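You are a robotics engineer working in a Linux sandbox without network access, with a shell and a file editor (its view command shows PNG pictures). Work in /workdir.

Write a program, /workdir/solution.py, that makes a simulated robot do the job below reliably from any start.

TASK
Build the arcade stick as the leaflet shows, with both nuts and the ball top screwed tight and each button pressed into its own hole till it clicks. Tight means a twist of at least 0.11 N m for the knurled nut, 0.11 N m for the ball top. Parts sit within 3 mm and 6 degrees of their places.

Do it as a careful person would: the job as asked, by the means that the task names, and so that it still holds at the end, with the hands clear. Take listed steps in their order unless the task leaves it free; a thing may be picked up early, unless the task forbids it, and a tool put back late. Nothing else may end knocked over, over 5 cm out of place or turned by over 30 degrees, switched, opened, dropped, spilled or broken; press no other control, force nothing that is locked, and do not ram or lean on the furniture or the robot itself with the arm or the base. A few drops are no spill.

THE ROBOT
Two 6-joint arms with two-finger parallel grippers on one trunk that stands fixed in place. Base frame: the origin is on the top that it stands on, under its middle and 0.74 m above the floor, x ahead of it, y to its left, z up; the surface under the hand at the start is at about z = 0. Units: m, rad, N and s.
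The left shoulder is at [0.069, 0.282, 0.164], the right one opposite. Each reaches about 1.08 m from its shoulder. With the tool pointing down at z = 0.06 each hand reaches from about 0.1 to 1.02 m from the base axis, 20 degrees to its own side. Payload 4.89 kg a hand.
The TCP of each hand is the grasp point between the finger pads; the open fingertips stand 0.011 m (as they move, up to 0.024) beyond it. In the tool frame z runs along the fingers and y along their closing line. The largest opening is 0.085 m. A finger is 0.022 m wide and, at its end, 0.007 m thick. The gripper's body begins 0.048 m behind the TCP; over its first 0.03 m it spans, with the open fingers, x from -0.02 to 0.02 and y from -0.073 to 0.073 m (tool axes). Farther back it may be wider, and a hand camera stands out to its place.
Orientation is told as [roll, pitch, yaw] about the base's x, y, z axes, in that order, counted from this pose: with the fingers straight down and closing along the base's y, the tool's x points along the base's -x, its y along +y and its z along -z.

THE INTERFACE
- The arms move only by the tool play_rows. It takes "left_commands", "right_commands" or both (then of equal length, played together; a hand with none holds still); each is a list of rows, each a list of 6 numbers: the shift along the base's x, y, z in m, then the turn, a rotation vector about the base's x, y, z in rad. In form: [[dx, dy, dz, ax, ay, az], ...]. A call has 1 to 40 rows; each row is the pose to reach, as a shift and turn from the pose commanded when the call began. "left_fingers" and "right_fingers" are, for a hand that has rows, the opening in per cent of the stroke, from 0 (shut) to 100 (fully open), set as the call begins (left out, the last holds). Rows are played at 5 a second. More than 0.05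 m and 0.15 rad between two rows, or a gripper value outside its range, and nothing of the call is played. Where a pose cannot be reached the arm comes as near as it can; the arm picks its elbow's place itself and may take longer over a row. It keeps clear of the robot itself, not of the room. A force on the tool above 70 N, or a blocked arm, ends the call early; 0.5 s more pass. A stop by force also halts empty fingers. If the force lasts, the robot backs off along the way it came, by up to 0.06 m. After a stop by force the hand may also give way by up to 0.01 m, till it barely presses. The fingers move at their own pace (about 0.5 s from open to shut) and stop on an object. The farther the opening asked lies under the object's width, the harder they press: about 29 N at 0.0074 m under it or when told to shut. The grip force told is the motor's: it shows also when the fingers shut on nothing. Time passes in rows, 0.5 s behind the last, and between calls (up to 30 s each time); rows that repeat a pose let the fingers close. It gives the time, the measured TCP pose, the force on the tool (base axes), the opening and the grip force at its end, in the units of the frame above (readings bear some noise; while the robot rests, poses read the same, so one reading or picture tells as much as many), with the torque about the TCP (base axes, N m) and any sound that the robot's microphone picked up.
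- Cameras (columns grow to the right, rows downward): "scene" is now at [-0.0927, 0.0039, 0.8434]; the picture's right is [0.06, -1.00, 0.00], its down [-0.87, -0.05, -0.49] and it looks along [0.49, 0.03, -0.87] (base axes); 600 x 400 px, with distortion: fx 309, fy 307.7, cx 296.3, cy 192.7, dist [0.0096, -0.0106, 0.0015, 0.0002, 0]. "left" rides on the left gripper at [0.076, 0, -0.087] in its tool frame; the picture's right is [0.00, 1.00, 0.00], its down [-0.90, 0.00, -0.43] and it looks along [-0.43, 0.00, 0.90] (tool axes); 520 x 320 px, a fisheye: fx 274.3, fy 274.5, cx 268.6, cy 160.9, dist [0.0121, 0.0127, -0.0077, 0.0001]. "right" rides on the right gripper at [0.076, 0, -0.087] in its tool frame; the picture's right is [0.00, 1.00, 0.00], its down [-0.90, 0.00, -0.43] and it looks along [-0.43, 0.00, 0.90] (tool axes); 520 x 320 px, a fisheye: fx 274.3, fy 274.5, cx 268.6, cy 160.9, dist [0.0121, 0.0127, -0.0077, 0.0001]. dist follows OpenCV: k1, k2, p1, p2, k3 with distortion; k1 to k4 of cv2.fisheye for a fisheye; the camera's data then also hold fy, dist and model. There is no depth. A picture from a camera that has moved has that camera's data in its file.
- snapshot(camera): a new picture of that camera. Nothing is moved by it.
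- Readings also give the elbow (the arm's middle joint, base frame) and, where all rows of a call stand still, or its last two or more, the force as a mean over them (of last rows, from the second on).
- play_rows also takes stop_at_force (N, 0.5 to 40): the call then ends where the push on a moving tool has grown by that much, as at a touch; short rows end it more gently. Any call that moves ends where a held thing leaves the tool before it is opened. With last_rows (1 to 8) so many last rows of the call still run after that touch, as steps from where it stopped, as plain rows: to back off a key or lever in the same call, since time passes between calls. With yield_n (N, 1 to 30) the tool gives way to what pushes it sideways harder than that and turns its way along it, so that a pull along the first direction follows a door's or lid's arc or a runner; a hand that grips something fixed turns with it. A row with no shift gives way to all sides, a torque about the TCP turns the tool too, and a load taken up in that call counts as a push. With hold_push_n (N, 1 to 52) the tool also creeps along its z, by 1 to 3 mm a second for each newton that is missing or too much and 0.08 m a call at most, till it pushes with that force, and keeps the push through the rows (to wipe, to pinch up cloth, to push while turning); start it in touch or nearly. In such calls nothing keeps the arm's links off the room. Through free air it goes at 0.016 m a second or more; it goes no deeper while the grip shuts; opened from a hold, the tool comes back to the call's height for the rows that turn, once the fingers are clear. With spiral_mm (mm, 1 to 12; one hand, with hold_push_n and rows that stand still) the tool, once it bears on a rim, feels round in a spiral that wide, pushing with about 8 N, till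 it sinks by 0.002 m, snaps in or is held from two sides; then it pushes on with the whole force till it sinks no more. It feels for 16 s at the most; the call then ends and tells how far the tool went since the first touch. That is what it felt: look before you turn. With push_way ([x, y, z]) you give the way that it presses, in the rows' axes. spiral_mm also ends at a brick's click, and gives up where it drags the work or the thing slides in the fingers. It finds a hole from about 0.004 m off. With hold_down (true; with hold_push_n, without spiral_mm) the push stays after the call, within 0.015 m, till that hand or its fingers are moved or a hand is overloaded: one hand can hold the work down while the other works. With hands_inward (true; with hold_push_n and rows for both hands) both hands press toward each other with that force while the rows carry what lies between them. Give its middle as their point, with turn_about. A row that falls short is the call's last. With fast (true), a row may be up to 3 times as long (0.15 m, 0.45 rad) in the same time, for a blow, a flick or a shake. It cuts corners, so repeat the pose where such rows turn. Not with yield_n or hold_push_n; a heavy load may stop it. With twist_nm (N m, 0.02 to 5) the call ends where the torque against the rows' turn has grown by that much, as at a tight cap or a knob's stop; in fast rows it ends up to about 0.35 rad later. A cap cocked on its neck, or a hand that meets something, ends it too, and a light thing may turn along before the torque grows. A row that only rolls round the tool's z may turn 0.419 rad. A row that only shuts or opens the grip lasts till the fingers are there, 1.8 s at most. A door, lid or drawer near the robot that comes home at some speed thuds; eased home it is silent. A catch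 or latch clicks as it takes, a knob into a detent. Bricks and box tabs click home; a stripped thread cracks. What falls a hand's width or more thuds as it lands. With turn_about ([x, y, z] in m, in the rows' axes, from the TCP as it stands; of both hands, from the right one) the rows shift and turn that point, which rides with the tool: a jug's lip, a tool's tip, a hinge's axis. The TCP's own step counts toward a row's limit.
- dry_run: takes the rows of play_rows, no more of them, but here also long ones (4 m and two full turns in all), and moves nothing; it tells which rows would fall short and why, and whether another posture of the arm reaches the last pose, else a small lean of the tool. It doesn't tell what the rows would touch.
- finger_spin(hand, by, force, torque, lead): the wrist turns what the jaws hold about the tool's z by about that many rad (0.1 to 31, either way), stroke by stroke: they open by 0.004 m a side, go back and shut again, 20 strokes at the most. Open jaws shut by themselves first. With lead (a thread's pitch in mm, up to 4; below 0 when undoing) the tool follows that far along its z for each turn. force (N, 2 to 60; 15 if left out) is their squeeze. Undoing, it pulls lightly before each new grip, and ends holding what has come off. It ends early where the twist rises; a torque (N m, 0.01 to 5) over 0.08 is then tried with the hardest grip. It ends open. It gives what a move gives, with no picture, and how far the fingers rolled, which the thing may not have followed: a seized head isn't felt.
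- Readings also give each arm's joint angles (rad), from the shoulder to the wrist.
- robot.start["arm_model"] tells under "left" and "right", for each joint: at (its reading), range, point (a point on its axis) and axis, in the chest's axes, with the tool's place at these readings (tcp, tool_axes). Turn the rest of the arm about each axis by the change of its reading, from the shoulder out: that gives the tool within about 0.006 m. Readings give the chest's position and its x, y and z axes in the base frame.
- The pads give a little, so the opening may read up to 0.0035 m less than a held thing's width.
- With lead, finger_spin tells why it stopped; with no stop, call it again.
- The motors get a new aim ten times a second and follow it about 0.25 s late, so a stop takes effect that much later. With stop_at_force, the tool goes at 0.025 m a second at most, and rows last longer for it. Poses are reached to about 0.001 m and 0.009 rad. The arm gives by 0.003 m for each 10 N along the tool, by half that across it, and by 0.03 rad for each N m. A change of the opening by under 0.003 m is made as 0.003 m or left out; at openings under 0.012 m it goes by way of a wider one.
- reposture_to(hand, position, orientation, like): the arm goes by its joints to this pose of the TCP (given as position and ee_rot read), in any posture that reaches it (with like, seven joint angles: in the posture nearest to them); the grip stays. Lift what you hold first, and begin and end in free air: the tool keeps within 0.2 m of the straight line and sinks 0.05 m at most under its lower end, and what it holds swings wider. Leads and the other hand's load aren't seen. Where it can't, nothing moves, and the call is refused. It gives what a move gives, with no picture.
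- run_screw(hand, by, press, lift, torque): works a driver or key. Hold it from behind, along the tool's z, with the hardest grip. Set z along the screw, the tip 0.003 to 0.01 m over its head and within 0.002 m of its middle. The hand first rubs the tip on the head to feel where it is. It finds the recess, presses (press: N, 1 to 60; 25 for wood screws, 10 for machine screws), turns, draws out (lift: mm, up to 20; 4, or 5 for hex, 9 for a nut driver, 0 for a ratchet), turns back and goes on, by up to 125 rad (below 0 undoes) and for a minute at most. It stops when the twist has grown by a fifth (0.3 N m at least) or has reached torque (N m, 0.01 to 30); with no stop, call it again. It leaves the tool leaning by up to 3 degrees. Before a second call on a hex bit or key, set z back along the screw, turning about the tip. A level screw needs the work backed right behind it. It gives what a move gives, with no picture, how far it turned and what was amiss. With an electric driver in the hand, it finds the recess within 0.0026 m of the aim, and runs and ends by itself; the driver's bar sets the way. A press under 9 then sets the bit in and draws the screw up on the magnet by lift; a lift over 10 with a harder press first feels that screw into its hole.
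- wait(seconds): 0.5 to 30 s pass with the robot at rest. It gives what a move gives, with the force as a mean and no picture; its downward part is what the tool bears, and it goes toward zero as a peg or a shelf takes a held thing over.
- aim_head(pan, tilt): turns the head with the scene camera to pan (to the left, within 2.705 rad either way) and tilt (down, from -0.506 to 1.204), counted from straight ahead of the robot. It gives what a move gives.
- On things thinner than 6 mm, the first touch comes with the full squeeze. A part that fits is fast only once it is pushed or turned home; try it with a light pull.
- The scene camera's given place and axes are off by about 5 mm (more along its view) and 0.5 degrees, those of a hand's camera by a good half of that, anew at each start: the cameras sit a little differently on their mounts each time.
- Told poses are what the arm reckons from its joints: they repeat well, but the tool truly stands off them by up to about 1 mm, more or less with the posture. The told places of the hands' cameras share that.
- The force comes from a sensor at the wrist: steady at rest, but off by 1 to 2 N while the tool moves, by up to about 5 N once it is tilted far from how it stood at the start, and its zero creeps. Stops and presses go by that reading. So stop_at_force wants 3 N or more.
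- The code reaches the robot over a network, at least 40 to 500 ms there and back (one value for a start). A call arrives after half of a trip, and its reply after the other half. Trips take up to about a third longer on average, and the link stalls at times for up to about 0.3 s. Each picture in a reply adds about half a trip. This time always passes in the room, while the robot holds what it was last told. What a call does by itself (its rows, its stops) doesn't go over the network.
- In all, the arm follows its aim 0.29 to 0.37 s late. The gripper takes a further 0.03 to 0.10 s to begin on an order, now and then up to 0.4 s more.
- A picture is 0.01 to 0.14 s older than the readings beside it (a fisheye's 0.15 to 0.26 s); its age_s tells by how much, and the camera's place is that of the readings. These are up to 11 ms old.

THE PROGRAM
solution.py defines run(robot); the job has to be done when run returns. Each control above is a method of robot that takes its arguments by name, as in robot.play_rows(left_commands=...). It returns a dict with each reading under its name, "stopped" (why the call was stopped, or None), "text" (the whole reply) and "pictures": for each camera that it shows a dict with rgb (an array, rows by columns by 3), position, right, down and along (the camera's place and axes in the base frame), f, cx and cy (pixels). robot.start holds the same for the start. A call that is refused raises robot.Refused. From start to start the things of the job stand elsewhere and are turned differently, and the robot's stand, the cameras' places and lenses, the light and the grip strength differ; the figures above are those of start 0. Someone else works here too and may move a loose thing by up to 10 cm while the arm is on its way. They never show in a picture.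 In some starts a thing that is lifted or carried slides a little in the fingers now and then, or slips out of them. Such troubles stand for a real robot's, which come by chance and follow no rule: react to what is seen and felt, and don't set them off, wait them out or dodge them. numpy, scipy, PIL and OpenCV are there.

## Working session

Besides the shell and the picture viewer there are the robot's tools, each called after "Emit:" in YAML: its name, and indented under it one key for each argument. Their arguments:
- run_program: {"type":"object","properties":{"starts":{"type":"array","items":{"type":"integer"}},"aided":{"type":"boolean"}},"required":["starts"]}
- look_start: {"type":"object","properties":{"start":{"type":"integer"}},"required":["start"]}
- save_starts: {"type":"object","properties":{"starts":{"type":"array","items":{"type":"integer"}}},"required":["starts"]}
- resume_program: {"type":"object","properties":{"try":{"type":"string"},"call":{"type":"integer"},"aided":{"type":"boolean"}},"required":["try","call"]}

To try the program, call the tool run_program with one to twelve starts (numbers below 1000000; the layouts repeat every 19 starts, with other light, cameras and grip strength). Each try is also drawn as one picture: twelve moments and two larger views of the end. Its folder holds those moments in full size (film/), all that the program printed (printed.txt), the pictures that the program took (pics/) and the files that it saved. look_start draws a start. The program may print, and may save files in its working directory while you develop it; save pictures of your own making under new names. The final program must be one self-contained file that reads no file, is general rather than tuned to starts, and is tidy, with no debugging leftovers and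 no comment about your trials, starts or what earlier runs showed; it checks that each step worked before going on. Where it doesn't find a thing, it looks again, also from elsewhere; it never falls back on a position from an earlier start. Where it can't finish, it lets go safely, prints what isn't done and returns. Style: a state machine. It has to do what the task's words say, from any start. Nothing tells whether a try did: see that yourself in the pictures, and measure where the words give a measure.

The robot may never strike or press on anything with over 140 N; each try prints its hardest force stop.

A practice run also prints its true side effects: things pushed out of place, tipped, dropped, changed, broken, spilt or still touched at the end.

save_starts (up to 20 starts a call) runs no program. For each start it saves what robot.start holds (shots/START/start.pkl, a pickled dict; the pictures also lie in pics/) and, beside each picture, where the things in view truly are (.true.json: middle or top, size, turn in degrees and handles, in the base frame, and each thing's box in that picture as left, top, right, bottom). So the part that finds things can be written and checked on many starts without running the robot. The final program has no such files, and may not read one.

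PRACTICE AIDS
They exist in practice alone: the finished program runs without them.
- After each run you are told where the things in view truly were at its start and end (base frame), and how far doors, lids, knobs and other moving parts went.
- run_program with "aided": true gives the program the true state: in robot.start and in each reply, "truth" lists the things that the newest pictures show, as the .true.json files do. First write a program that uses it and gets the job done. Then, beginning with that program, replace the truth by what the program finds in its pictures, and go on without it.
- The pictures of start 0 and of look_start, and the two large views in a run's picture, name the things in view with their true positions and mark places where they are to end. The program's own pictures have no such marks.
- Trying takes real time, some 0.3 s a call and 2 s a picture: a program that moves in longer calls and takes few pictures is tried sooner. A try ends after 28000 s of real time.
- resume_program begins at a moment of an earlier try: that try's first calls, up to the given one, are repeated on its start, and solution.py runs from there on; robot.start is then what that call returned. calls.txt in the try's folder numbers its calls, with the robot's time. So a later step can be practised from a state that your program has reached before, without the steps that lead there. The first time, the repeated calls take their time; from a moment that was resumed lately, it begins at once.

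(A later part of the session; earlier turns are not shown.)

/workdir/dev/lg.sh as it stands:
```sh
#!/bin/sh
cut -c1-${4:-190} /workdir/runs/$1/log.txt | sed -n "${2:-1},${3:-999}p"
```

Emit:
run_program:
  starts: [6,11,12,13,14,18,2,5,10,15,16,17]
  aided: true

```text
start 6: the program ran to its end; ended at 1585 s after 696 calls; force stops 0; side effects: none; picture: runs/013_start6/film.png
truly, at the start (base frame, m): arcade stick case middle [0.37, -0.05, 0.034], turned -90.0 degrees; lever unit middle [0.46, 0.147, 0.041], turned 3.0 degrees; shaft cover middle [0.317, 0.345, 0.015], turned -160.0 degrees; dust washer middle [0.38, 0.25, 0.018], turned -90.0 degrees; knurled nut middle [0.322, 0.172, 0.012], turned 37.0 degrees; knurled nut middle [0.16, 0.176, 0.007], turned 132.0 degrees; ball top middle [0.43, 0.242, 0.022], turned 87.0 degrees; small start button middle [0.419, -0.25, 0.019], turned -54.0 degrees; green arcade button middle [0.455, -0.327, 0.019], turned 3.0 degrees; yellow arcade button middle [0.492, -0.096, 0.019], turned 100.0 degrees; red arcade button middle [0.295, -0.299, 0.019], turned -90.0 degrees; white arcade button middle [0.312, -0.379, 0.019], turned 89.0 degrees; blue arcade button middle [0.295, -0.235, 0.019], turned -90.0 degrees; orange arcade button middle [0.345, -0.321, 0.019], turned -2.0 degrees; arcade stick leaflet middle [0.625, -0.05, 0.133], turned -90.0 degrees; grey job tray middle [0.37, -0.05, 0.011], turned -90.0 degrees
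truly, at the end (base frame, m): arcade stick case middle [0.368, -0.049, 0.034], turned -89.0 degrees; lever unit middle [0.359, 0.013, 0.059], turned 91.0 degrees; shaft cover middle [0.359, 0.012, 0.071], turned -179.0 degrees; dust washer middle [0.359, 0.012, 0.057], turned -89.0 degrees; knurled nut middle [0.32, 0.012, 0.062], turned 46.0 degrees; knurled nut middle [0.4, 0.014, 0.062], turned 127.0 degrees; ball top middle [0.359, 0.013, 0.104], turned 164.0 degrees; small start button middle [0.426, -0.044, 0.047], turned -20.0 degrees; green arcade button middle [0.377, -0.071, 0.047], turned 41.0 degrees; yellow arcade button middle [0.389, -0.108, 0.047], turned 155.0 degrees; red arcade button middle [0.386, -0.145, 0.047], turned -59.0 degrees; white arcade button middle [0.338, -0.071, 0.047], turned 144.0 degrees; blue arcade button middle [0.35, -0.108, 0.047], turned -72.0 degrees; orange arcade button middle [0.347, -0.145, 0.047], turned 39.0 degrees; microfibre cloth middle [0.453, 0.422, 0.019], its own corners [[0.443, 0.489, 0.001], [0.343, 0.423, 0.01], [0.379, 0.401, 0.049], [0.596, 0.422, 0.001]], 28% lying open; grey job tray middle [0.37, -0.05, 0.011], turned -90.0 degrees
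pick: the fingers closed to 0.0 mm on the yellow button
The arcade stick is built.

start 11: the program ran to its end; ended at 1524 s after 781 calls; force stops 0; side effects: none; picture: runs/013_start11/film.png
truly, at the start (base frame, m): arcade stick case middle [0.37, 0.0, 0.034], turned -90.0 degrees; lever unit middle [0.42, 0.2, 0.041], turned -90.0 degrees; shaft cover middle [0.306, 0.249, 0.02], turned -24.0 degrees; dust washer middle [0.38, 0.3, 0.018], turned -90.0 degrees; knurled nut middle [0.345, 0.226, 0.012], turned -64.0 degrees; knurled nut middle [0.195, 0.314, 0.008], turned -104.0 degrees; ball top middle [0.477, 0.342, 0.022], turned 150.0 degrees; small start button middle [0.494, -0.051, 0.019], turned -24.0 degrees; green arcade button middle [0.459, -0.294, 0.019], turned -25.0 degrees; yellow arcade button middle [0.382, -0.169, 0.019], turned 163.0 degrees; red arcade button middle [0.149, -0.232, 0.014], turned -120.0 degrees; white arcade button middle [0.336, -0.33, 0.019], turned 115.0 degrees; blue arcade button middle [0.295, -0.185, 0.019], turned -90.0 degrees; orange arcade button middle [0.37, -0.249, 0.019], turned -90.0 degrees; arcade stick leaflet middle [0.625, 0.0, 0.133], turned -90.0 degrees; microfibre cloth middle [0.453, 0.472, 0.019], its own corners [[0.443, 0.539, 0.001], [0.343, 0.473, 0.01], [0.379, 0.451, 0.049], [0.596, 0.472, 0.001]], 28% lying open
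truly, at the end (base frame, m): arcade stick case middle [0.368, 0.002, 0.034], turned -89.0 degrees; lever unit middle [0.36, 0.064, 0.059], turned -89.0 degrees; shaft cover middle [0.36, 0.064, 0.071], turned -2.0 degrees; dust washer middle [0.36, 0.064, 0.057], turned -99.0 degrees; knurled nut middle [0.32, 0.063, 0.062], turned -52.0 degrees; knurled nut middle [0.4, 0.064, 0.062], turned 124.0 degrees; ball top middle [0.36, 0.064, 0.104], turned 97.0 degrees; small start button middle [0.426, 0.006, 0.047], turned -12.0 degrees; green arcade button middle [0.377, -0.02, 0.047], turned 7.0 degrees; yellow arcade button middle [0.389, -0.057, 0.047], turned 143.0 degrees; red arcade button middle [0.386, -0.094, 0.047], turned -105.0 degrees; white arcade button middle [0.338, -0.021, 0.047], turned 172.0 degrees; blue arcade button middle [0.35, -0.057, 0.047], turned -82.0 degrees; orange arcade button middle [0.347, -0.095, 0.047], turned -60.0 degrees; microfibre cloth middle [0.453, 0.472, 0.019], its own corners [[0.443, 0.539, 0.001], [0.343, 0.473, 0.01], [0.379, 0.451, 0.049], [0.596, 0.472, 0.001]], 28% lying open; grey job tray middle [0.37, 0.0, 0.011], turned -90.0 degrees
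insert: the shaft cover stopped at 2.9 mm
The arcade stick is built.

start 12: the program ran to its end; ended at 1028 s after 495 calls; force stops 2, the hardest at 70 N; side effects: none; picture: runs/013_start12/film.png
truly, at the start (base frame, m): arcade stick case middle [0.37, 0.0, 0.034], turned -90.0 degrees; lever unit middle [0.427, 0.174, 0.041], turned 93.0 degrees; shaft cover middle [0.274, 0.332, 0.02], turned -56.0 degrees; dust washer middle [0.38, 0.3, 0.018], turned -90.0 degrees; knurled nut middle [0.3, 0.185, 0.012], turned -90.0 degrees; knurled nut middle [0.211, 0.271, 0.007], turned -34.0 degrees; ball top middle [0.57, 0.319, 0.017], turned -135.0 degrees; small start button middle [0.448, -0.215, 0.019], turned -90.0 degrees; green arcade button middle [0.486, -0.317, 0.019], turned -179.0 degrees; yellow arcade button middle [0.396, -0.19, 0.019], turned -109.0 degrees; red arcade button middle [0.248, -0.278, 0.019], turned 21.0 degrees; white arcade button middle [0.216, -0.401, 0.014], turned 93.0 degrees; blue arcade button middle [0.241, -0.186, 0.019], turned 61.0 degrees; orange arcade button middle [0.426, -0.307, 0.019], turned 127.0 degrees; arcade stick leaflet middle [0.625, 0.0, 0.133], turned -90.0 degrees; microfibre cloth middle [0.453, 0.472, 0.019], its own corners [[0.443, 0.539, 0.001], [0.343, 0.473, 0.01], [0.379, 0.451, 0.049], [0.596, 0.472, 0.001]], 28% lying open
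truly, at the end (base frame, m): arcade stick case middle [0.369, 0.001, 0.034], turned -89.0 degrees; lever unit middle [0.36, 0.064, 0.059], turned 91.0 degrees; shaft cover middle [0.299, 0.199, 0.02], turned -21.0 degrees; dust washer middle [0.299, 0.2, 0.006], turned -108.0 degrees; knurled nut middle [0.32, 0.063, 0.062], turned -103.0 degrees; knurled nut middle [0.4, 0.064, 0.062], turned 65.0 degrees; ball top middle [0.57, 0.319, 0.017], turned -135.0 degrees; small start button middle [0.448, -0.215, 0.019], turned -90.0 degrees; green arcade button middle [0.486, -0.317, 0.019], turned -179.0 degrees; yellow arcade button middle [0.396, -0.19, 0.019], turned -110.0 degrees; red arcade button middle [0.248, -0.278, 0.019], turned 21.0 degrees; white arcade button middle [0.216, -0.401, 0.014], turned 93.0 degrees; blue arcade button middle [0.241, -0.186, 0.019], turned 60.0 degrees; orange arcade button middle [0.426, -0.307, 0.019], turned 127.0 degrees; microfibre cloth middle [0.453, 0.472, 0.019], its own corners [[0.443, 0.539, 0.001], [0.343, 0.473, 0.01], [0.379, 0.451, 0.049], [0.596, 0.472, 0.001]], 28% lying open; grey job tray middle [0.37, 0.0, 0.011], turned -90.0 degrees
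carry: the left arm stopped short (stopped in row 7 (left hand): the held thing left the t
missing: the knurled nut is not in its place
insert: the dust washer stopped at 6.3 mm
pick: the fingers closed to 12.5 mm on the dust washer
pick: the fingers closed to 12.5 mm on the dust washer
Not done: dust washer, ball top, red button, yellow button, green button, start button, or

start 13: the program ran to its end; ended at 980 s after 492 calls; force stops 0; side effects: none; picture: runs/013_start13/film.png
truly, at the start (base frame, m): arcade stick case middle [0.375, -0.022, 0.034], turned 8.0 degrees; lever unit middle [0.42, 0.15, 0.041], turned -90.0 degrees; shaft cover middle [0.208, 0.318, 0.015], turned 50.0 degrees; dust washer middle [0.38, 0.25, 0.018], turned -90.0 degrees; knurled nut middle [0.144, 0.155, 0.007], turned -52.0 degrees; knurled nut middle [0.311, 0.248, 0.012], turned 76.0 degrees; ball top middle [0.487, 0.336, 0.017], turned -3.0 degrees; small start button middle [0.448, -0.265, 0.019], turned -90.0 degrees; green arcade button middle [0.348, -0.331, 0.019], turned -143.0 degrees; yellow arcade button middle [0.348, -0.235, 0.019], turned -120.0 degrees; red arcade button middle [0.251, -0.298, 0.019], turned -136.0 degrees; white arcade button middle [0.188, -0.374, 0.014], turned 98.0 degrees; blue arcade button middle [0.24, -0.237, 0.019], turned 89.0 degrees; orange arcade button middle [0.422, -0.362, 0.019], turned -65.0 degrees; arcade stick leaflet middle [0.625, -0.05, 0.133], turned -90.0 degrees; microfibre cloth middle [0.453, 0.422, 0.019], its own corners [[0.443, 0.489, 0.001], [0.343, 0.423, 0.01], [0.379, 0.402, 0.049], [0.596, 0.422, 0.001]], 28% lying open
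truly, at the end (base frame, m): arcade stick case middle [0.374, -0.022, 0.034], turned 8.0 degrees; lever unit middle [0.314, -0.039, 0.059], turned -172.0 degrees; shaft cover middle [0.208, 0.318, 0.015], turned 50.0 degrees; dust washer middle [0.38, 0.25, 0.018], turned -90.0 degrees; knurled nut middle [0.298, 0.129, 0.012], turned -30.0 degrees; knurled nut middle [0.319, -0.079, 0.062], turned 2.0 degrees; ball top middle [0.487, 0.336, 0.017], turned -3.0 degrees; small start button middle [0.448, -0.265, 0.019], turned -90.0 degrees; green arcade button middle [0.348, -0.331, 0.019], turned -143.0 degrees; yellow arcade button middle [0.348, -0.235, 0.019], turned -120.0 degrees; red arcade button middle [0.251, -0.298, 0.019], turned -136.0 degrees; white arcade button middle [0.188, -0.374, 0.014], turned 98.0 degrees; blue arcade button middle [0.24, -0.237, 0.019], turned 89.0 degrees; orange arcade button middle [0.422, -0.362, 0.019], turned -65.0 degrees; microfibre cloth middle [0.453, 0.422, 0.019], its own corners [[0.443, 0.489, 0.001], [0.343, 0.423, 0.01], [0.379, 0.402, 0.049], [0.596, 0.422, 0.001]], 28% lying open; grey job tray middle [0.37, -0.05, 0.011], turned -90.0 degrees
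missing: the knurled nut is not in its place
pick: what was taken for the knurled nut is stuck
insert: the knurled nut stopped at 15.7 mm
insert: the knurled nut stopped at 15.6 mm
insert: the knurled nut stopped at 15.6 mm
Not done: knurled nut, knurled nut, shaft cover, dust washer, ball top, red button, yellow

start 14: the program ran to its end; ended at 1391 s after 670 calls; force stops 0; side effects: none; picture: runs/013_start14/film.png
truly, at the start (base frame, m): arcade stick case middle [0.37, 0.0, 0.034], turned -90.0 degrees; lever unit middle [0.42, 0.2, 0.041], turned -90.0 degrees; shaft cover middle [0.237, 0.284, 0.02], turned 130.0 degrees; dust washer middle [0.38, 0.3, 0.018], turned -90.0 degrees; knurled nut middle [0.3, 0.185, 0.012], turned -90.0 degrees; knurled nut middle [0.226, 0.418, 0.007], turned -10.0 degrees; ball top middle [0.483, 0.359, 0.027], turned 127.0 degrees; small start button middle [0.482, -0.161, 0.019], turned 21.0 degrees; green arcade button middle [0.406, -0.305, 0.019], turned -153.0 degrees; yellow arcade button middle [0.375, -0.202, 0.019], turned -104.0 degrees; red arcade button middle [0.241, -0.245, 0.019], turned -69.0 degrees; white arcade button middle [0.244, -0.426, 0.014], turned 32.0 degrees; blue arcade button middle [0.268, -0.189, 0.019], turned 19.0 degrees; orange arcade button middle [0.494, -0.292, 0.019], turned -171.0 degrees; arcade stick leaflet middle [0.625, 0.0, 0.133], turned -90.0 degrees; microfibre cloth middle [0.453, 0.472, 0.019], its own corners [[0.443, 0.539, 0.001], [0.343, 0.473, 0.01], [0.379, 0.451, 0.049], [0.596, 0.472, 0.001]], 28% lying open
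truly, at the end (base frame, m): arcade stick case middle [0.367, 0.002, 0.034], turned -89.0 degrees; lever unit middle [0.358, 0.064, 0.059], turned -89.0 degrees; shaft cover middle [0.358, 0.064, 0.071], turned 133.0 degrees; dust washer middle [0.357, 0.064, 0.057], turned -98.0 degrees; knurled nut middle [0.318, 0.063, 0.062], turned -53.0 degrees; knurled nut middle [0.398, 0.065, 0.062], turned -16.0 degrees; ball top middle [0.358, 0.064, 0.104], turned 125.0 degrees; small start button middle [0.425, 0.007, 0.047], turned 38.0 degrees; green arcade button middle [0.376, -0.02, 0.047], turned -113.0 degrees; yellow arcade button middle [0.388, -0.057, 0.047], turned -83.0 degrees; red arcade button middle [0.385, -0.094, 0.047], turned -48.0 degrees; white arcade button middle [0.337, -0.021, 0.047], turned 102.0 degrees; blue arcade button middle [0.349, -0.057, 0.047], turned 29.0 degrees; orange arcade button middle [0.346, -0.094, 0.047], turned -139.0 degrees; microfibre cloth middle [0.453, 0.472, 0.019], its own corners [[0.443, 0.539, 0.001], [0.343, 0.473, 0.01], [0.379, 0.451, 0.049], [0.596, 0.472, 0.001]], 28% lying open; grey job tray middle [0.37, 0.0, 0.011], turned -90.0 degrees
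pick: the fingers closed to 0.0 mm on the white button
The arcade stick is built.

start 18: the program ran to its end; ended at 1379 s after 681 calls; force stops 0; side effects: none; picture: runs/013_start18/film.png
truly, at the start (base frame, m): arcade stick case middle [0.32, -0.1, 0.034], turned -90.0 degrees; lever unit middle [0.335, 0.101, 0.041], turned -31.0 degrees; shaft cover middle [0.206, 0.249, 0.02], turned -90.0 degrees; dust washer middle [0.33, 0.2, 0.018], turned -90.0 degrees; knurled nut middle [0.201, 0.101, 0.012], turned 69.0 degrees; knurled nut middle [0.191, 0.162, 0.012], turned -20.0 degrees; ball top middle [0.43, 0.226, 0.021], turned 8.0 degrees; small start button middle [0.436, -0.227, 0.019], turned -151.0 degrees; green arcade button middle [0.397, -0.429, 0.019], turned 143.0 degrees; yellow arcade button middle [0.32, -0.285, 0.019], turned -90.0 degrees; red arcade button middle [0.202, -0.338, 0.019], turned -46.0 degrees; white arcade button middle [0.15, -0.51, 0.014], turned 150.0 degrees; blue arcade button middle [0.245, -0.285, 0.019], turned -90.0 degrees; orange arcade button middle [0.343, -0.43, 0.019], turned 85.0 degrees; arcade stick leaflet middle [0.575, -0.1, 0.133], turned -90.0 degrees; microfibre cloth middle [0.403, 0.372, 0.019], its own corners [[0.393, 0.439, 0.001], [0.293, 0.373, 0.01], [0.329, 0.351, 0.049], [0.546, 0.372, 0.001]], 28% lying open
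truly, at the end (base frame, m): arcade stick case middle [0.319, -0.099, 0.034], turned -90.0 degrees; lever unit middle [0.31, -0.037, 0.059], turned -90.0 degrees; shaft cover middle [0.274, 0.143, 0.02], turned -120.0 degrees; dust washer middle [0.33, 0.2, 0.018], turned -90.0 degrees; knurled nut middle [0.27, -0.037, 0.062], turned 127.0 degrees; knurled nut middle [0.35, -0.037, 0.062], turned 127.0 degrees; ball top middle [0.43, 0.226, 0.021], turned 8.0 degrees; small start button middle [0.436, -0.227, 0.019], turned -151.0 degrees; green arcade button middle [0.397, -0.429, 0.019], turned 143.0 degrees; yellow arcade button middle [0.32, -0.285, 0.019], turned -90.0 degrees; red arcade button middle [0.202, -0.338, 0.019], turned -46.0 degrees; white arcade button middle [0.15, -0.51, 0.014], turned 150.0 degrees; blue arcade button middle [0.245, -0.285, 0.019], turned -90.0 degrees; orange arcade button middle [0.343, -0.43, 0.019], turned 85.0 degrees; grey job tray middle [0.32, -0.1, 0.011], turned -90.0 degrees; microfibre cloth middle [0.403, 0.372, 0.019], its own corners [[0.393, 0.439, 0.001], [0.293, 0.373, 0.01], [0.329, 0.351, 0.049], [0.546, 0.372, 0.001]], 28% lying open
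pick: the left arm stopped short (stopped in row 4 (left hand): the held thing left the to
set_down: the shaft cover will not stand
set_down: the shaft cover will not stand
set_down: the shaft cover will not stand
set_down: the shaft cover will not stand
Not done: shaft cover, dust washer, ball top, red button, yellow button, green button, sta

start 2: the program ran to its end; ended at 1542 s after 618 calls; force stops 0; side effects: none; picture: runs/013_start2/film.png
truly, at the start (base frame, m): arcade stick case middle [0.32, 0.0, 0.034], turned -90.0 degrees; lever unit middle [0.367, 0.175, 0.041], turned 92.0 degrees; shaft cover middle [0.187, 0.243, 0.02], turned 69.0 degrees; dust washer middle [0.33, 0.3, 0.018], turned -90.0 degrees; knurled nut middle [0.218, 0.192, 0.012], turned 23.0 degrees; knurled nut middle [0.27, 0.262, 0.012], turned -99.0 degrees; ball top middle [0.445, 0.298, 0.021], turned 146.0 degrees; small start button middle [0.387, -0.19, 0.019], turned -100.0 degrees; green arcade button middle [0.372, -0.303, 0.019], turned -35.0 degrees; yellow arcade button middle [0.32, -0.185, 0.019], turned -90.0 degrees; red arcade button middle [0.189, -0.256, 0.019], turned -124.0 degrees; white arcade button middle [0.245, -0.389, 0.014], turned 8.0 degrees; blue arcade button middle [0.224, -0.188, 0.019], turned 57.0 degrees; orange arcade button middle [0.444, -0.325, 0.019], turned 63.0 degrees; arcade stick leaflet middle [0.575, 0.0, 0.133], turned -90.0 degrees; microfibre cloth middle [0.403, 0.472, 0.019], its own corners [[0.393, 0.539, 0.001], [0.293, 0.473, 0.01], [0.329, 0.451, 0.049], [0.546, 0.472, 0.001]], 28% lying open
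truly, at the end (base frame, m): arcade stick case middle [0.318, 0.001, 0.034], turned -89.0 degrees; lever unit middle [0.31, 0.063, 0.059], turned 91.0 degrees; shaft cover middle [0.31, 0.063, 0.071], turned 79.0 degrees; dust washer middle [0.31, 0.063, 0.057], turned -99.0 degrees; knurled nut middle [0.27, 0.062, 0.062], turned 38.0 degrees; knurled nut middle [0.35, 0.063, 0.062], turned -92.0 degrees; ball top middle [0.31, 0.063, 0.104], turned 153.0 degrees; small start button middle [0.376, 0.006, 0.047], turned -82.0 degrees; green arcade button middle [0.327, -0.021, 0.047], turned 8.0 degrees; yellow arcade button middle [0.339, -0.058, 0.047], turned -82.0 degrees; red arcade button middle [0.336, -0.095, 0.047], turned -104.0 degrees; white arcade button middle [0.288, -0.021, 0.047], turned 52.0 degrees; blue arcade button middle [0.3, -0.058, 0.047], turned 67.0 degrees; orange arcade button middle [0.297, -0.095, 0.047], turned 105.0 degrees; microfibre cloth middle [0.403, 0.472, 0.019], its own corners [[0.393, 0.539, 0.001], [0.293, 0.473, 0.01], [0.329, 0.451, 0.049], [0.546, 0.472, 0.001]], 28% lying open; grey job tray middle [0.32, 0.0, 0.011], turned -90.0 degrees
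screw: the knurled nut does not get tight
pick: the fingers closed to 0.0 mm on the white button
The arcade stick is built.

start 5: the program ran to its end; ended at 1815 s after 762 calls; force stops 1, the hardest at 70 N; side effects: none; picture: runs/013_start5/film.png
truly, at the start (base frame, m): arcade stick case middle [0.37, -0.05, 0.034], turned -90.0 degrees; lever unit middle [0.42, 0.15, 0.041], turned -90.0 degrees; shaft cover middle [0.273, 0.291, 0.02], turned -169.0 degrees; dust washer middle [0.38, 0.25, 0.018], turned -90.0 degrees; knurled nut middle [0.237, 0.165, 0.012], turned -48.0 degrees; knurled nut middle [0.252, 0.253, 0.012], turned -93.0 degrees; ball top middle [0.568, 0.3, 0.017], turned 46.0 degrees; small start button middle [0.418, -0.237, 0.019], turned -172.0 degrees; green arcade button middle [0.491, -0.315, 0.019], turned 51.0 degrees; yellow arcade button middle [0.37, -0.235, 0.019], turned -90.0 degrees; red arcade button middle [0.285, -0.312, 0.019], turned 87.0 degrees; white arcade button middle [0.302, -0.459, 0.014], turned 39.0 degrees; blue arcade button middle [0.157, -0.245, 0.014], turned -114.0 degrees; orange arcade button middle [0.412, -0.386, 0.019], turned -32.0 degrees; arcade stick leaflet middle [0.625, -0.05, 0.133], turned -90.0 degrees; grey job tray middle [0.37, -0.05, 0.011], turned -90.0 degrees
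truly, at the end (base frame, m): arcade stick case middle [0.368, -0.049, 0.034], turned -89.0 degrees; lever unit middle [0.359, 0.013, 0.059], turned -89.0 degrees; shaft cover middle [0.359, 0.013, 0.071], turned -170.0 degrees; dust washer middle [0.358, 0.013, 0.057], turned -89.0 degrees; knurled nut middle [0.399, 0.014, 0.062], turned -50.0 degrees; knurled nut middle [0.319, 0.012, 0.062], turned -111.0 degrees; ball top middle [0.359, 0.013, 0.104], turned -91.0 degrees; small start button middle [0.426, -0.044, 0.047], turned -143.0 degrees; green arcade button middle [0.376, -0.071, 0.047], turned 87.0 degrees; yellow arcade button middle [0.389, -0.107, 0.047], turned -69.0 degrees; red arcade button middle [0.385, -0.145, 0.047], turned 115.0 degrees; white arcade button middle [0.337, -0.071, 0.047], turned 110.0 degrees; blue arcade button middle [0.35, -0.108, 0.047], turned -103.0 degrees; orange arcade button middle [0.346, -0.145, 0.047], turned 24.0 degrees; microfibre cloth middle [0.453, 0.422, 0.019], its own corners [[0.443, 0.489, 0.001], [0.343, 0.423, 0.01], [0.379, 0.401, 0.049], [0.596, 0.422, 0.001]], 28% lying open; grey job tray middle [0.37, -0.05, 0.011], turned -90.0 degrees
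pick: something is in the way to the knurled nut
pick: the fingers closed to 0.0 mm on the green button
The arcade stick is built.

start 10: the program ran to its end; ended at 1371 s after 611 calls; force stops 0; side effects: none; picture: runs/013_start10/film.png
truly, at the start (base frame, m): arcade stick case middle [0.37, -0.05, 0.034], turned -90.0 degrees; lever unit middle [0.42, 0.15, 0.041], turned -90.0 degrees; shaft cover middle [0.304, 0.293, 0.02], turned 167.0 degrees; dust washer middle [0.38, 0.25, 0.018], turned -90.0 degrees; knurled nut middle [0.209, 0.152, 0.007], turned 124.0 degrees; knurled nut middle [0.252, 0.268, 0.012], turned 101.0 degrees; ball top middle [0.595, 0.339, 0.017], turned -68.0 degrees; small start button middle [0.321, -0.216, 0.019], turned 89.0 degrees; green arcade button middle [0.452, -0.328, 0.019], turned 48.0 degrees; yellow arcade button middle [0.48, -0.216, 0.019], turned -61.0 degrees; red arcade button middle [0.276, -0.303, 0.019], turned 159.0 degrees; white arcade button middle [0.316, -0.478, 0.014], turned 32.0 degrees; blue arcade button middle [0.269, -0.23, 0.019], turned -137.0 degrees; orange arcade button middle [0.387, -0.324, 0.019], turned 72.0 degrees; arcade stick leaflet middle [0.625, -0.05, 0.133], turned -90.0 degrees; microfibre cloth middle [0.453, 0.422, 0.019], its own corners [[0.443, 0.489, 0.001], [0.343, 0.423, 0.01], [0.379, 0.401, 0.049], [0.596, 0.422, 0.001]], 28% lying open
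truly, at the end (base frame, m): arcade stick case middle [0.368, -0.049, 0.034], turned -89.0 degrees; lever unit middle [0.359, 0.012, 0.059], turned -89.0 degrees; shaft cover middle [0.359, 0.012, 0.071], turned 168.0 degrees; dust washer middle [0.359, 0.012, 0.057], turned -88.0 degrees; knurled nut middle [0.399, 0.013, 0.062], turned 129.0 degrees; knurled nut middle [0.319, 0.012, 0.062], turned 96.0 degrees; ball top middle [0.359, 0.012, 0.104], turned -52.0 degrees; small start button middle [0.426, -0.044, 0.047], turned 56.0 degrees; green arcade button middle [0.376, -0.071, 0.047], turned 73.0 degrees; yellow arcade button middle [0.389, -0.108, 0.047], turned -40.0 degrees; red arcade button middle [0.386, -0.145, 0.047], turned -172.0 degrees; white arcade button middle [0.337, -0.072, 0.047], turned 113.0 degrees; blue arcade button middle [0.35, -0.109, 0.047], turned -116.0 degrees; orange arcade button middle [0.347, -0.146, 0.047], turned 112.0 degrees; microfibre cloth middle [0.453, 0.422, 0.019], its own corners [[0.443, 0.489, 0.001], [0.343, 0.423, 0.01], [0.379, 0.401, 0.049], [0.596, 0.422, 0.001]], 28% lying open; grey job tray middle [0.37, -0.05, 0.011], turned -90.0 degrees
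The arcade stick is built.

start 15: the program ran to its end; ended at 1596 s after 806 calls; force stops 0; side effects: none; picture: runs/013_start15/film.png
truly, at the start (base frame, m): arcade stick case middle [0.37, -0.05, 0.034], turned -90.0 degrees; lever unit middle [0.438, 0.14, 0.041], turned 89.0 degrees; shaft cover middle [0.146, 0.236, 0.015], turned -99.0 degrees; dust washer middle [0.38, 0.25, 0.018], turned -90.0 degrees; knurled nut middle [0.3, 0.135, 0.012], turned -90.0 degrees; knurled nut middle [0.245, 0.297, 0.012], turned 50.0 degrees; ball top middle [0.5, 0.233, 0.022], turned -27.0 degrees; small start button middle [0.448, -0.265, 0.019], turned -90.0 degrees; green arcade button middle [0.496, -0.35, 0.019], turned -169.0 degrees; yellow arcade button middle [0.415, -0.22, 0.019], turned -98.0 degrees; red arcade button middle [0.189, -0.328, 0.014], turned 147.0 degrees; white arcade button middle [0.248, -0.379, 0.019], turned -7.0 degrees; blue arcade button middle [0.262, -0.248, 0.019], turned 35.0 degrees; orange arcade button middle [0.332, -0.298, 0.019], turned -114.0 degrees; arcade stick leaflet middle [0.625, -0.05, 0.133], turned -90.0 degrees; microfibre cloth middle [0.453, 0.422, 0.019], its own corners [[0.443, 0.489, 0.001], [0.343, 0.423, 0.01], [0.379, 0.401, 0.049], [0.596, 0.422, 0.001]], 28% lying open
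truly, at the end (base frame, m): arcade stick case middle [0.368, -0.047, 0.034], turned -89.0 degrees; lever unit middle [0.359, 0.014, 0.059], turned 91.0 degrees; shaft cover middle [0.359, 0.015, 0.071], turned -75.0 degrees; dust washer middle [0.359, 0.015, 0.057], turned -88.0 degrees; knurled nut middle [0.399, 0.015, 0.062], turned -94.0 degrees; knurled nut middle [0.319, 0.014, 0.062], turned 129.0 degrees; ball top middle [0.359, 0.014, 0.104], turned -111.0 degrees; small start button middle [0.426, -0.043, 0.047], turned -60.0 degrees; green arcade button middle [0.376, -0.069, 0.047], turned -127.0 degrees; yellow arcade button middle [0.389, -0.106, 0.047], turned -44.0 degrees; red arcade button middle [0.385, -0.143, 0.047], turned 63.0 degrees; white arcade button middle [0.337, -0.07, 0.047], turned 23.0 degrees; blue arcade button middle [0.35, -0.107, 0.047], turned 54.0 degrees; orange arcade button middle [0.346, -0.144, 0.047], turned -85.0 degrees; microfibre cloth middle [0.453, 0.422, 0.019], its own corners [[0.443, 0.489, 0.001], [0.343, 0.423, 0.01], [0.379, 0.401, 0.049], [0.596, 0.422, 0.001]], 28% lying open; grey job tray middle [0.37, -0.05, 0.011], turned -90.0 degrees
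pick: the fingers closed to 0.0 mm on the knurled nut
The arcade stick is built.

start 16: the program ran to its end; ended at 1364 s after 621 calls; force stops 0; side effects: none; picture: runs/013_start16/film.png
truly, at the start (base frame, m): arcade stick case middle [0.391, -0.032, 0.034], turned -97.0 degrees; lever unit middle [0.343, 0.17, 0.041], turned -81.0 degrees; shaft cover middle [0.265, 0.198, 0.02], turned 166.0 degrees; dust washer middle [0.379, 0.249, 0.018], turned -91.0 degrees; knurled nut middle [0.248, 0.145, 0.012], turned 179.0 degrees; knurled nut middle [0.284, 0.345, 0.007], turned 73.0 degrees; ball top middle [0.448, 0.232, 0.021], turned -136.0 degrees; small start button middle [0.474, -0.267, 0.019], turned -180.0 degrees; green arcade button middle [0.464, -0.365, 0.019], turned -153.0 degrees; yellow arcade button middle [0.385, -0.227, 0.019], turned 71.0 degrees; red arcade button middle [0.269, -0.329, 0.019], turned -104.0 degrees; white arcade button middle [0.287, -0.389, 0.019], turned 173.0 degrees; blue arcade button middle [0.277, -0.242, 0.019], turned 157.0 degrees; orange arcade button middle [0.353, -0.369, 0.019], turned -116.0 degrees; arcade stick leaflet middle [0.625, -0.05, 0.133], turned -90.0 degrees; microfibre cloth middle [0.453, 0.422, 0.019], its own corners [[0.443, 0.489, 0.001], [0.343, 0.423, 0.01], [0.379, 0.401, 0.049], [0.596, 0.422, 0.001]], 28% lying open
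truly, at the end (base frame, m): arcade stick case middle [0.388, -0.03, 0.034], turned -95.0 degrees; lever unit middle [0.387, 0.033, 0.059], turned -95.0 degrees; shaft cover middle [0.386, 0.033, 0.071], turned 177.0 degrees; dust washer middle [0.387, 0.033, 0.057], turned -95.0 degrees; knurled nut middle [0.426, 0.029, 0.062], turned 161.0 degrees; knurled nut middle [0.346, 0.037, 0.062], turned 59.0 degrees; ball top middle [0.387, 0.033, 0.104], turned -169.0 degrees; small start button middle [0.447, -0.031, 0.047], turned -148.0 degrees; green arcade button middle [0.394, -0.052, 0.047], turned -114.0 degrees; yellow arcade button middle [0.403, -0.09, 0.047], turned 91.0 degrees; red arcade button middle [0.396, -0.127, 0.047], turned -65.0 degrees; white arcade button middle [0.356, -0.049, 0.047], turned -128.0 degrees; blue arcade button middle [0.364, -0.087, 0.047], turned 178.0 degrees; orange arcade button middle [0.357, -0.123, 0.047], turned -66.0 degrees; microfibre cloth middle [0.453, 0.422, 0.019], its own corners [[0.443, 0.489, 0.001], [0.343, 0.423, 0.01], [0.379, 0.401, 0.049], [0.596, 0.422, 0.001]], 28% lying open; grey job tray middle [0.366, -0.051, 0.011], turned -91.0 degrees
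insert: the shaft cover stopped at 2.1 mm
The arcade stick is built.

start 17: the program ran to its end; ended at 1342 s after 605 calls; force stops 0; side effects: none; picture: runs/013_start17/film.png
truly, at the start (base frame, m): arcade stick case middle [0.37, -0.05, 0.034], turned -90.0 degrees; lever unit middle [0.375, 0.155, 0.041], turned -77.0 degrees; shaft cover middle [0.255, 0.169, 0.02], turned -172.0 degrees; dust washer middle [0.38, 0.25, 0.018], turned -90.0 degrees; knurled nut middle [0.199, 0.167, 0.007], turned 39.0 degrees; knurled nut middle [0.235, 0.294, 0.012], turned 159.0 degrees; ball top middle [0.485, 0.248, 0.021], turned -23.0 degrees; small start button middle [0.491, -0.224, 0.019], turned -32.0 degrees; green arcade button middle [0.482, -0.289, 0.019], turned 19.0 degrees; yellow arcade button middle [0.399, -0.233, 0.019], turned 73.0 degrees; red arcade button middle [0.239, -0.282, 0.019], turned -122.0 degrees; white arcade button middle [0.317, -0.375, 0.019], turned 51.0 degrees; blue arcade button middle [0.309, -0.236, 0.019], turned -128.0 degrees; orange arcade button middle [0.383, -0.293, 0.019], turned -118.0 degrees; arcade stick leaflet middle [0.625, -0.05, 0.133], turned -90.0 degrees; grey job tray middle [0.37, -0.05, 0.011], turned -90.0 degrees
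truly, at the end (base frame, m): arcade stick case middle [0.368, -0.049, 0.034], turned -89.0 degrees; lever unit middle [0.359, 0.013, 0.059], turned -89.0 degrees; shaft cover middle [0.359, 0.013, 0.071], turned -151.0 degrees; dust washer middle [0.359, 0.013, 0.057], turned -90.0 degrees; knurled nut middle [0.399, 0.014, 0.062], turned 37.0 degrees; knurled nut middle [0.319, 0.013, 0.062], turned 178.0 degrees; ball top middle [0.359, 0.013, 0.104], turned -14.0 degrees; small start button middle [0.426, -0.044, 0.047], turned -5.0 degrees; green arcade button middle [0.377, -0.071, 0.047], turned 49.0 degrees; yellow arcade button middle [0.389, -0.107, 0.047], turned 93.0 degrees; red arcade button middle [0.386, -0.144, 0.047], turned -73.0 degrees; white arcade button middle [0.338, -0.071, 0.047], turned 101.0 degrees; blue arcade button middle [0.35, -0.108, 0.047], turned -108.0 degrees; orange arcade button middle [0.347, -0.145, 0.047], turned -88.0 degrees; microfibre cloth middle [0.453, 0.422, 0.019], its own corners [[0.443, 0.489, 0.001], [0.343, 0.423, 0.01], [0.379, 0.401, 0.049], [0.596, 0.422, 0.001]], 28% lying open; grey job tray middle [0.37, -0.05, 0.011], turned -90.0 degrees
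pick: the fingers closed to 0.0 mm on the red button
The arcade stick is built.
```

```bash
cd /workdir; dev/lg.sh 013_start13 5 60 200
```

```text
68 t114 p21 c6 find lever unit [420.4 148.7  37.2] ax [  0   0 100] s0.74 err [ 0.4 -1.3  0.5] tilt 0
74 t127 p21 c0 pick w 8.8 tilt 0 held [ -0.5  -0.  -27.7]
77 t131 p22 c0 carry w 8.8 dx 0.5 lever unit [ -0.   -0.  -27.7] ax [  0   0 100] s0.54 err [-0.1 -0.4  0.3] tilt 0
    row 22 (left hand): touch z 83.4 w 8.8 F [-0.3  0.7 -1.7]
82 t142 p22 c0 insert z 83.4
87 t148 p23 c0 verify next_step lever unit [314.7 -40.8  55.5] ax [  0   0 100] s0.67 err [-0.3 -1.8  0.8] tilt 0 off [ 0.1 -0.1  0. ] turned 0
97 t161 p26 c5 find knurled nut [311.1 246.5  11.4] ax [  0   0 100] s0.53 err [ 0.1 -1.5 -0.6] tilt 0
103 t175 p26 c1 pick w 15.6 tilt 0 held [ -0.2   0.  -21.8]
106 t180 p27 c0 carry w 15.6 dx 1.0 knurled nut [  0.8   0.  -21.8] ax [  0   0 100] s0.62 err [-0.1 -1.  -0.1] tilt 0
    row 8 (left hand): touch z 88.1 w 15.6 F [-0.2  0.6  0.3]
109 t185 p27 c0 insert z 88.1
    [] rolled 17.802 z 86.0 w 24.4 F [-0.5  0.3 -0.3]
    [] rolled 15.708 z 83.0 w 24.4 F [0.3 0.5 0. ]
    ['stopped: the twist at the wrist rose to the torque asked for'] rolled 4.171 z 82.1 w 24.4 F [ 0.2  0.1 -0.6]
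116 t345 p28 c0 verify missing
116 t345 p28 c0 missing TROUBLE  the knurled nut is not in its place
131 t367 p32 c7 find knurled nut [320.1 -77.8  61.6] ax [  0   0 100] s0.66 err [ 0.1  0.2 -0.3] tilt 0
    row 3 (right hand): touch z 83.4 w 16.4 F [-1.9 -1.6  1. ]
137 t383 p32 c1 pick TROUBLE  what was taken for the knurled nut is stuck
214 t507 p56 c5 find knurled nut [143.9 154.1   6.2] ax [  0   0 100] s0.62 err [-0.1 -0.9 -0.9] tilt 0
220 t521 p56 c1 pick w 15.6 tilt 17 held [  0.4  -0.  -22.6]
    row 12 (left hand): touch z 32.9 w 15.6 F [ 0.5 -0.4 -1.4]
227 t534 p57 c2 set_down at [299.9 127.9  11.1] tilt 17
237 t547 p60 c7 find knurled nut [299.8 127.   11.4] ax [  0   0 100] s0.58 err [-0.2 -1.  -0.6] tilt 0
243 t560 p60 c1 pick w 15.6 tilt 0 held [ -0.2  -0.  -21.8]
246 t565 p61 c0 carry w 15.6 dx 1.0 knurled nut [  0.8  -0.  -21.8] ax [  0   0 100] s0.59 err [-0.4 -0.9 -0.1] tilt 0
    row 3 (left hand): touch z 96.6 w 15.6 F [ 0.   0.4 -0.5]
252 t573 p61 c0 insert TROUBLE  the knurled nut stopped at 15.7 mm
    row 12 (left hand): touch z 32.8 w 15.6 F [ 0.4  0.  -0.2]
260 t589 p62 c2 set_down at [298.5 125.8  11. ] tilt 0
270 t601 p65 c6 find knurled nut [298.5 125.1  11.4] ax [  0   0 100] s0.55 err [ 0.5 -0.9 -0.6] tilt 0
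276 t614 p65 c1 pick w 15.2 tilt 0 held [ -0.   -0.  -21.4]
279 t619 p66 c0 carry w 15.2 dx 0.5 knurled nut [  0.5  -0.  -21.4] ax [  0   0 100] s0.51 err [-0.2 -1.  -0.1] tilt 0
    row 4 (left hand): touch z 96.1 w 15.2 F [ 0.4  0.5 -0.4]
285 t627 p66 c0 insert TROUBLE  the knurled nut stopped at 15.6 mm
    row 12 (left hand): touch z 32.5 w 15.2 F [ 0.1  0.4 -0.5]
293 t644 p67 c2 set_down at [298.2 127.7  11.2] tilt 0
303 t657 p70 c7 find knurled nut [297.6 127.3  11.4] ax [  0   0 100] s0.54 err [-0.4 -0.7 -0.6] tilt 0
309 t671 p70 c1 pick w 15.2 tilt 0 held [  0.   -0.  -21.3]
312 t675 p71 c0 carry w 15.2 dx 1.1 knurled nut [  1.1   0.  -21.3] ax [  0   0 100] s0.41 err [-0.2 -0.9 -0.3] tilt 0
    row 3 (left hand): touch z 96.0 w 15.2 F [ 0.1  0.  -0.3]
318 t683 p71 c0 insert TROUBLE  the knurled nut stopped at 15.6 mm
    row 11 (left hand): touch z 32.5 w 15.2 F [-0.5  0.1 -0.6]
326 t700 p72 c3 set_down at [298.7 125.6  11.2] tilt 0
336 t713 p75 c8 find knurled nut [298.2 125.1  11.4] ax [  0   0 100] s0.52 err [ 0.2 -0.9 -0.6] tilt 0
342 t728 p75 c1 pick w 15.2 tilt 0 held [ -0.3  -0.  -20.9]
345 t732 p76 c0 carry w 15.2 dx 0.9 knurled nut [  0.6  -0.  -20.9] ax [  0   0 100] s0.50 err [ 0.2 -1.   0.2] tilt 0
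    row 4 (left hand): touch z 96.0 w 15.2 F [-0.2 -0.1  0.3]
350 t739 p76 c0 insert TROUBLE  the knurled nut stopped at 15.9 mm
    row 12 (left hand): touch z 32.2 w 15.2 F [ 0.4  0.1 -0.6]
358 t756 p77 c2 set_down at [298.3 128.   11.2] tilt 0
368 t768 p80 c7 find knurled nut [298.  127.3  11.4] ax [  0   0 100] s0.57 err [ 0.  -1.7 -0.6] tilt 0
374 t782 p80 c1 pick w 15.2 tilt 0 held [ -0.4  -0.  -21.4]
377 t786 p81 c0 carry w 15.2 dx 0.9 knurled nut [  0.5  -0.  -21.4] ax [  0   0 100] s0.54 err [-0.1 -0.5 -0. ] tilt 0
    row 4 (left hand): touch z 96.1 w 15.2 F [ 0.   0.1 -0.3]
383 t794 p81 c0 insert TROUBLE  the knurled nut stopped at 15.5 mm
```

```bash
cd /workdir; dev/lg.sh 013_start12 10 100 200
```

```text
92 t138 p25 c0 insert z 83.0
97 t144 p26 c0 verify next_step lever unit [360.8  62.9  55.5] ax [  0   0 100] s0.52 err [-1.2 -0.1  0.8] tilt 0 off [-0.3  0.7  0. ] turned 0
107 t154 p29 c5 find knurled nut [299.4 185.   11.4] ax [  0   0 100] s0.74 err [-0.6 -0.  -0.6] tilt 0
113 t167 p29 c1 pick w 15.5 tilt 0 held [ -0.3  -0.  -21.7]
116 t170 p30 c0 carry w 15.5 dx -0.1 knurled nut [ -0.5   0.  -21.7] ax [  0   0 100] s0.62 err [-0.9 -0.1  0.3] tilt 0
    row 7 (left hand): touch z 88.2 w 15.5 F [ 0.4 -0.4 -3.1]
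121 t176 p30 c0 insert z 88.2
    [] rolled 19.024 z 85.8 w 24.5 F [ 0.   0.1 -0.4]
    [] rolled 18.85 z 82.9 w 24.5 F [ 0.1  0.2 -0.4]
    ['stopped: the twist at the wrist rose to the torque asked for'] rolled 0.925 z 83.3 w 24.5 F [ 0.1  0.1 -0.9]
128 t330 p31 c0 verify next_step knurled nut [320.1  62.5  61.8] ax [  0   0 100] s0.70 err [-0.9 -0.5 -0.2] tilt 0 off [0.1 0.2 0.1] turned 39
138 t342 p34 c5 find knurled nut [210.1 271.    6.2] ax [  0   0 100] s0.82 err [-0.9  0.  -0.9] tilt 0
144 t354 p34 c1 pick w 16.5 tilt 17 held [  8.   -0.  -21.2]
    row 11 (left hand): touch z 33.8 w 16.0 F [0.7 1.  0.9]
151 t366 p35 c1 set_down at [343.  207.7  11.1] tilt 17
161 t376 p38 c6 find knurled nut [342.6 207.9  11.4] ax [  0   0 100] s0.78 err [-0.4 -0.1 -0.6] tilt 0
167 t389 p38 c1 pick w 15.2 tilt 0 held [  0.2   0.  -21.7]
    row 7 (left hand): the held thing left the tool z 109.8 w 0.0 F [ 0.   0.5 -0.9]
169 t391 p38 c0 carry TROUBLE  the left arm stopped short (stopped in row 7 (left hand): the held thing left the tool; the commanded pose is
173 t396 p39 c0 verify missing
173 t396 p39 c0 missing TROUBLE  the knurled nut is not in its place
186 t412 p43 c6 find knurled nut [394.1  79.6  63. ] ax [ -2 100   0] s0.75 err [ 0.1 -0.4  0. ] tilt 90
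192 t425 p43 c0 pick w 15.5 tilt 17 held [  2.4   0.  -21.5]
200 t441 p44 c2 set_down at [288.3 233.7  14.9] tilt 64
210 t452 p47 c5 find knurled nut [289.2 234.3  11.4] ax [  0   0 100] s0.79 err [-0.8  0.3 -0.6] tilt 0
216 t464 p47 c1 pick w 16.5 tilt 0 held [ -0.6  -0.  -21.3]
219 t467 p48 c0 carry w 16.5 dx 0.1 knurled nut [ -0.5  -0.  -21.3] ax [  0   0 100] s0.63 err [-1.2 -0.6 -0.2] tilt 0
    row 8 (left hand): touch z 87.9 w 16.5 F [ 0.7  0.5 -0.7]
224 t474 p48 c0 insert z 87.9
    [] rolled 18.85 z 85.0 w 25.3 F [ 0.5  0.2 -0.7]
    [] rolled 18.85 z 82.2 w 25.5 F [ 0.3  0.3 -0.6]
    ['stopped: the twist at the wrist rose to the torque asked for'] rolled 0.332 z 81.8 w 24.5 F [ 0.8  0.3 -0.5]
231 t626 p49 c0 verify next_step knurled nut [399.   64.   62.2] ax [  0   0 100] s0.77 err [-1.  -0.   0.2] tilt 0 off [-0.1  0.1  0.6] turned 38
241 t637 p52 c4 find shaft cover [273.5 332.1  20.4] ax [  0   0 100] s0.74 err [-0.5  0.1  0.4] tilt 0
247 t650 p52 c1 pick w 13.2 tilt 17 held [  9.   -0.  -26.4]
    row 12 (left hand): touch z 48.4 w 13.2 F [0.9 0.7 1. ]
254 t662 p53 c2 set_down at [370.7 197.6  20.5] tilt 17
264 t672 p56 c6 find shaft cover [370.7 197.6  20.4] ax [  0   0 100] s0.87 err [-0.3  0.6  0.4] tilt 0
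270 t685 p56 c1 pick w 13.2 tilt 0 held [ -0.5   0.  -26.2]
273 t687 p57 c0 carry w 13.2 dx 0.0 shaft cover [ -0.5   0.  -26.2] ax [  0   0 100] s0.60 err [-0.8 -0.1  0.2] tilt 0
    row 28 (left hand): touch z 97.1 w 13.2 F [ 0.4 -0.5  0.3]
278 t698 p57 c0 insert z 97.1
283 t704 p58 c0 verify next_step shaft cover [358.8  63.5  72.3] ax [  0   0 100] s0.83 err [-1.2 -0.5  1.3] tilt 0 off [-0.  -0.3  1.6] turned 0
293 t714 p61 c4 find dust washer [379.4 300.1  18. ] ax [  0   0 100] s0.95 err [-0.6  0.1  0. ] tilt 0
299 t726 p61 c1 pick w 38.5 tilt 0 held [  0.7  -0.  -18.4]
302 t730 p62 c0 carry w 38.5 dx -0.2 dust washer [  0.6  -0.  -18.4] ax [  0   0 100] s0.84 err [-0.3 -0.4 -0.5] tilt 0
    row 12 (left hand): touch z 105.0 w 38.5 F [ 0.9  0.  -0.3]
    the left: [-0.0028, -0.0002, 0.0002]; row 5 (left hand): sank/held z 78.6 w 36.7 F [1.  0.6 0.5]
    row 3 (left hand): touch z 78.7 w 36.7 F [ 0.3 -0.1  0.3]
310 t753 p62 c0 insert TROUBLE  the dust washer stopped at 6.3 mm
    row 11 (left hand): touch z 33.4 w 36.7 F [0.8 0.  0.1]
317 t764 p63 c1 set_down at [294.  201.9  15. ] tilt 0
327 t774 p66 c4 find dust washer [295.8 201.3   6.2] ax [  0   0 100] s0.88 err [-0.2  0.3  0.2] tilt 0
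331 t782 p66 c1 pick TROUBLE  the fingers closed to 12.5 mm on the dust washer
343 t796 p69 c3 find dust washer [295.9 201.2   6.2] ax [  0   0 100] s0.88 err [-1.1  0.2  0.2] tilt 0
347 t805 p69 c1 pick TROUBLE  the fingers closed to 12.5 mm on the dust washer
359 t818 p72 c3 find dust washer [295.9 201.3   6.2] ax [  0   0 100] s0.86 err [-1.1  0.3  0.2] tilt 0
    row 1 (left hand): the force on the tool passed its limit at 70 N (the readings are from after the stop) z 31.4 w 12.5 F [ 0.8 -0.2 -0.3]
363 t827 p72 c1 pick TROUBLE  the fingers closed to 12.5 mm on the dust washer
375 t840 p75 c3 find dust washer [295.9 200.4   6.2] ax [  0   0 100] s0.84 err [-1.1  0.4  0.2] tilt 0
379 t850 p75 c1 pick TROUBLE  the fingers closed to 12.5 mm on the dust washer
391 t864 p78 c4 find dust washer [296.  200.4   6.2] ax [  0   0 100] s0.85 err [-1.   0.4  0.2] tilt 0
395 t873 p78 c0 pick TROUBLE  the fingers closed to 12.5 mm on the dust washer
407 t892 p81 c4 find dust washer [295.9 200.5   6.2] ax [  0   0 100] s0.85 err [-1.1  0.5  0.2] tilt 0
411 t901 p81 c1 pick TROUBLE  the fingers closed to 12.5 mm on the dust washer
423 t915 p84 c4 find dust washer [296.1 200.5   6.2] ax [  0   0 100] s0.89 err [-0.9  0.5  0.2] tilt 0
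427 t925 p84 c1 pick TROUBLE  the fingers closed to 12.5 mm on the dust washer
439 t939 p87 c5 find dust washer [296.1 200.5   6.2] ax [  0   0 100] s0.84 err [-0.9  0.5  0.2] tilt 0
443 t949 p87 c1 pick TROUBLE  the fingers closed to 12.5 mm on the dust washer
455 t964 p90 c5 find dust washer [296.1 200.5   6.2] ax [  0   0 100] s0.88 err [-0.9  0.5  0.2] tilt 0
459 t974 p90 c1 pick TROUBLE  the fingers closed to 12.5 mm on the dust washer
471 t989 p93 c4 find dust washer [296.1 200.5   6.2] ax [  0   0 100] s0.88 err [-0.9  0.5  0.2] tilt 0
    row 1 (left hand): the force on the tool passed its limit at 70 N (the readings are from after the stop) z 32.3 w 12.5 F [ 0.9 -1.5  5.2]
475 t997 p93 c1 pick TROUBLE  the fingers closed to 12.5 mm on the dust washer
487 t1011 p96 c5 find dust washer [298.1 199.6   6.2] ax [  0   0 100] s0.86 err [-0.9 -0.4  0.2] tilt 0
491 t1021 p96 c1 pick TROUBLE  the fingers closed to 12.7 mm on the dust washer
495 t1028 p96 c0 finish 
```

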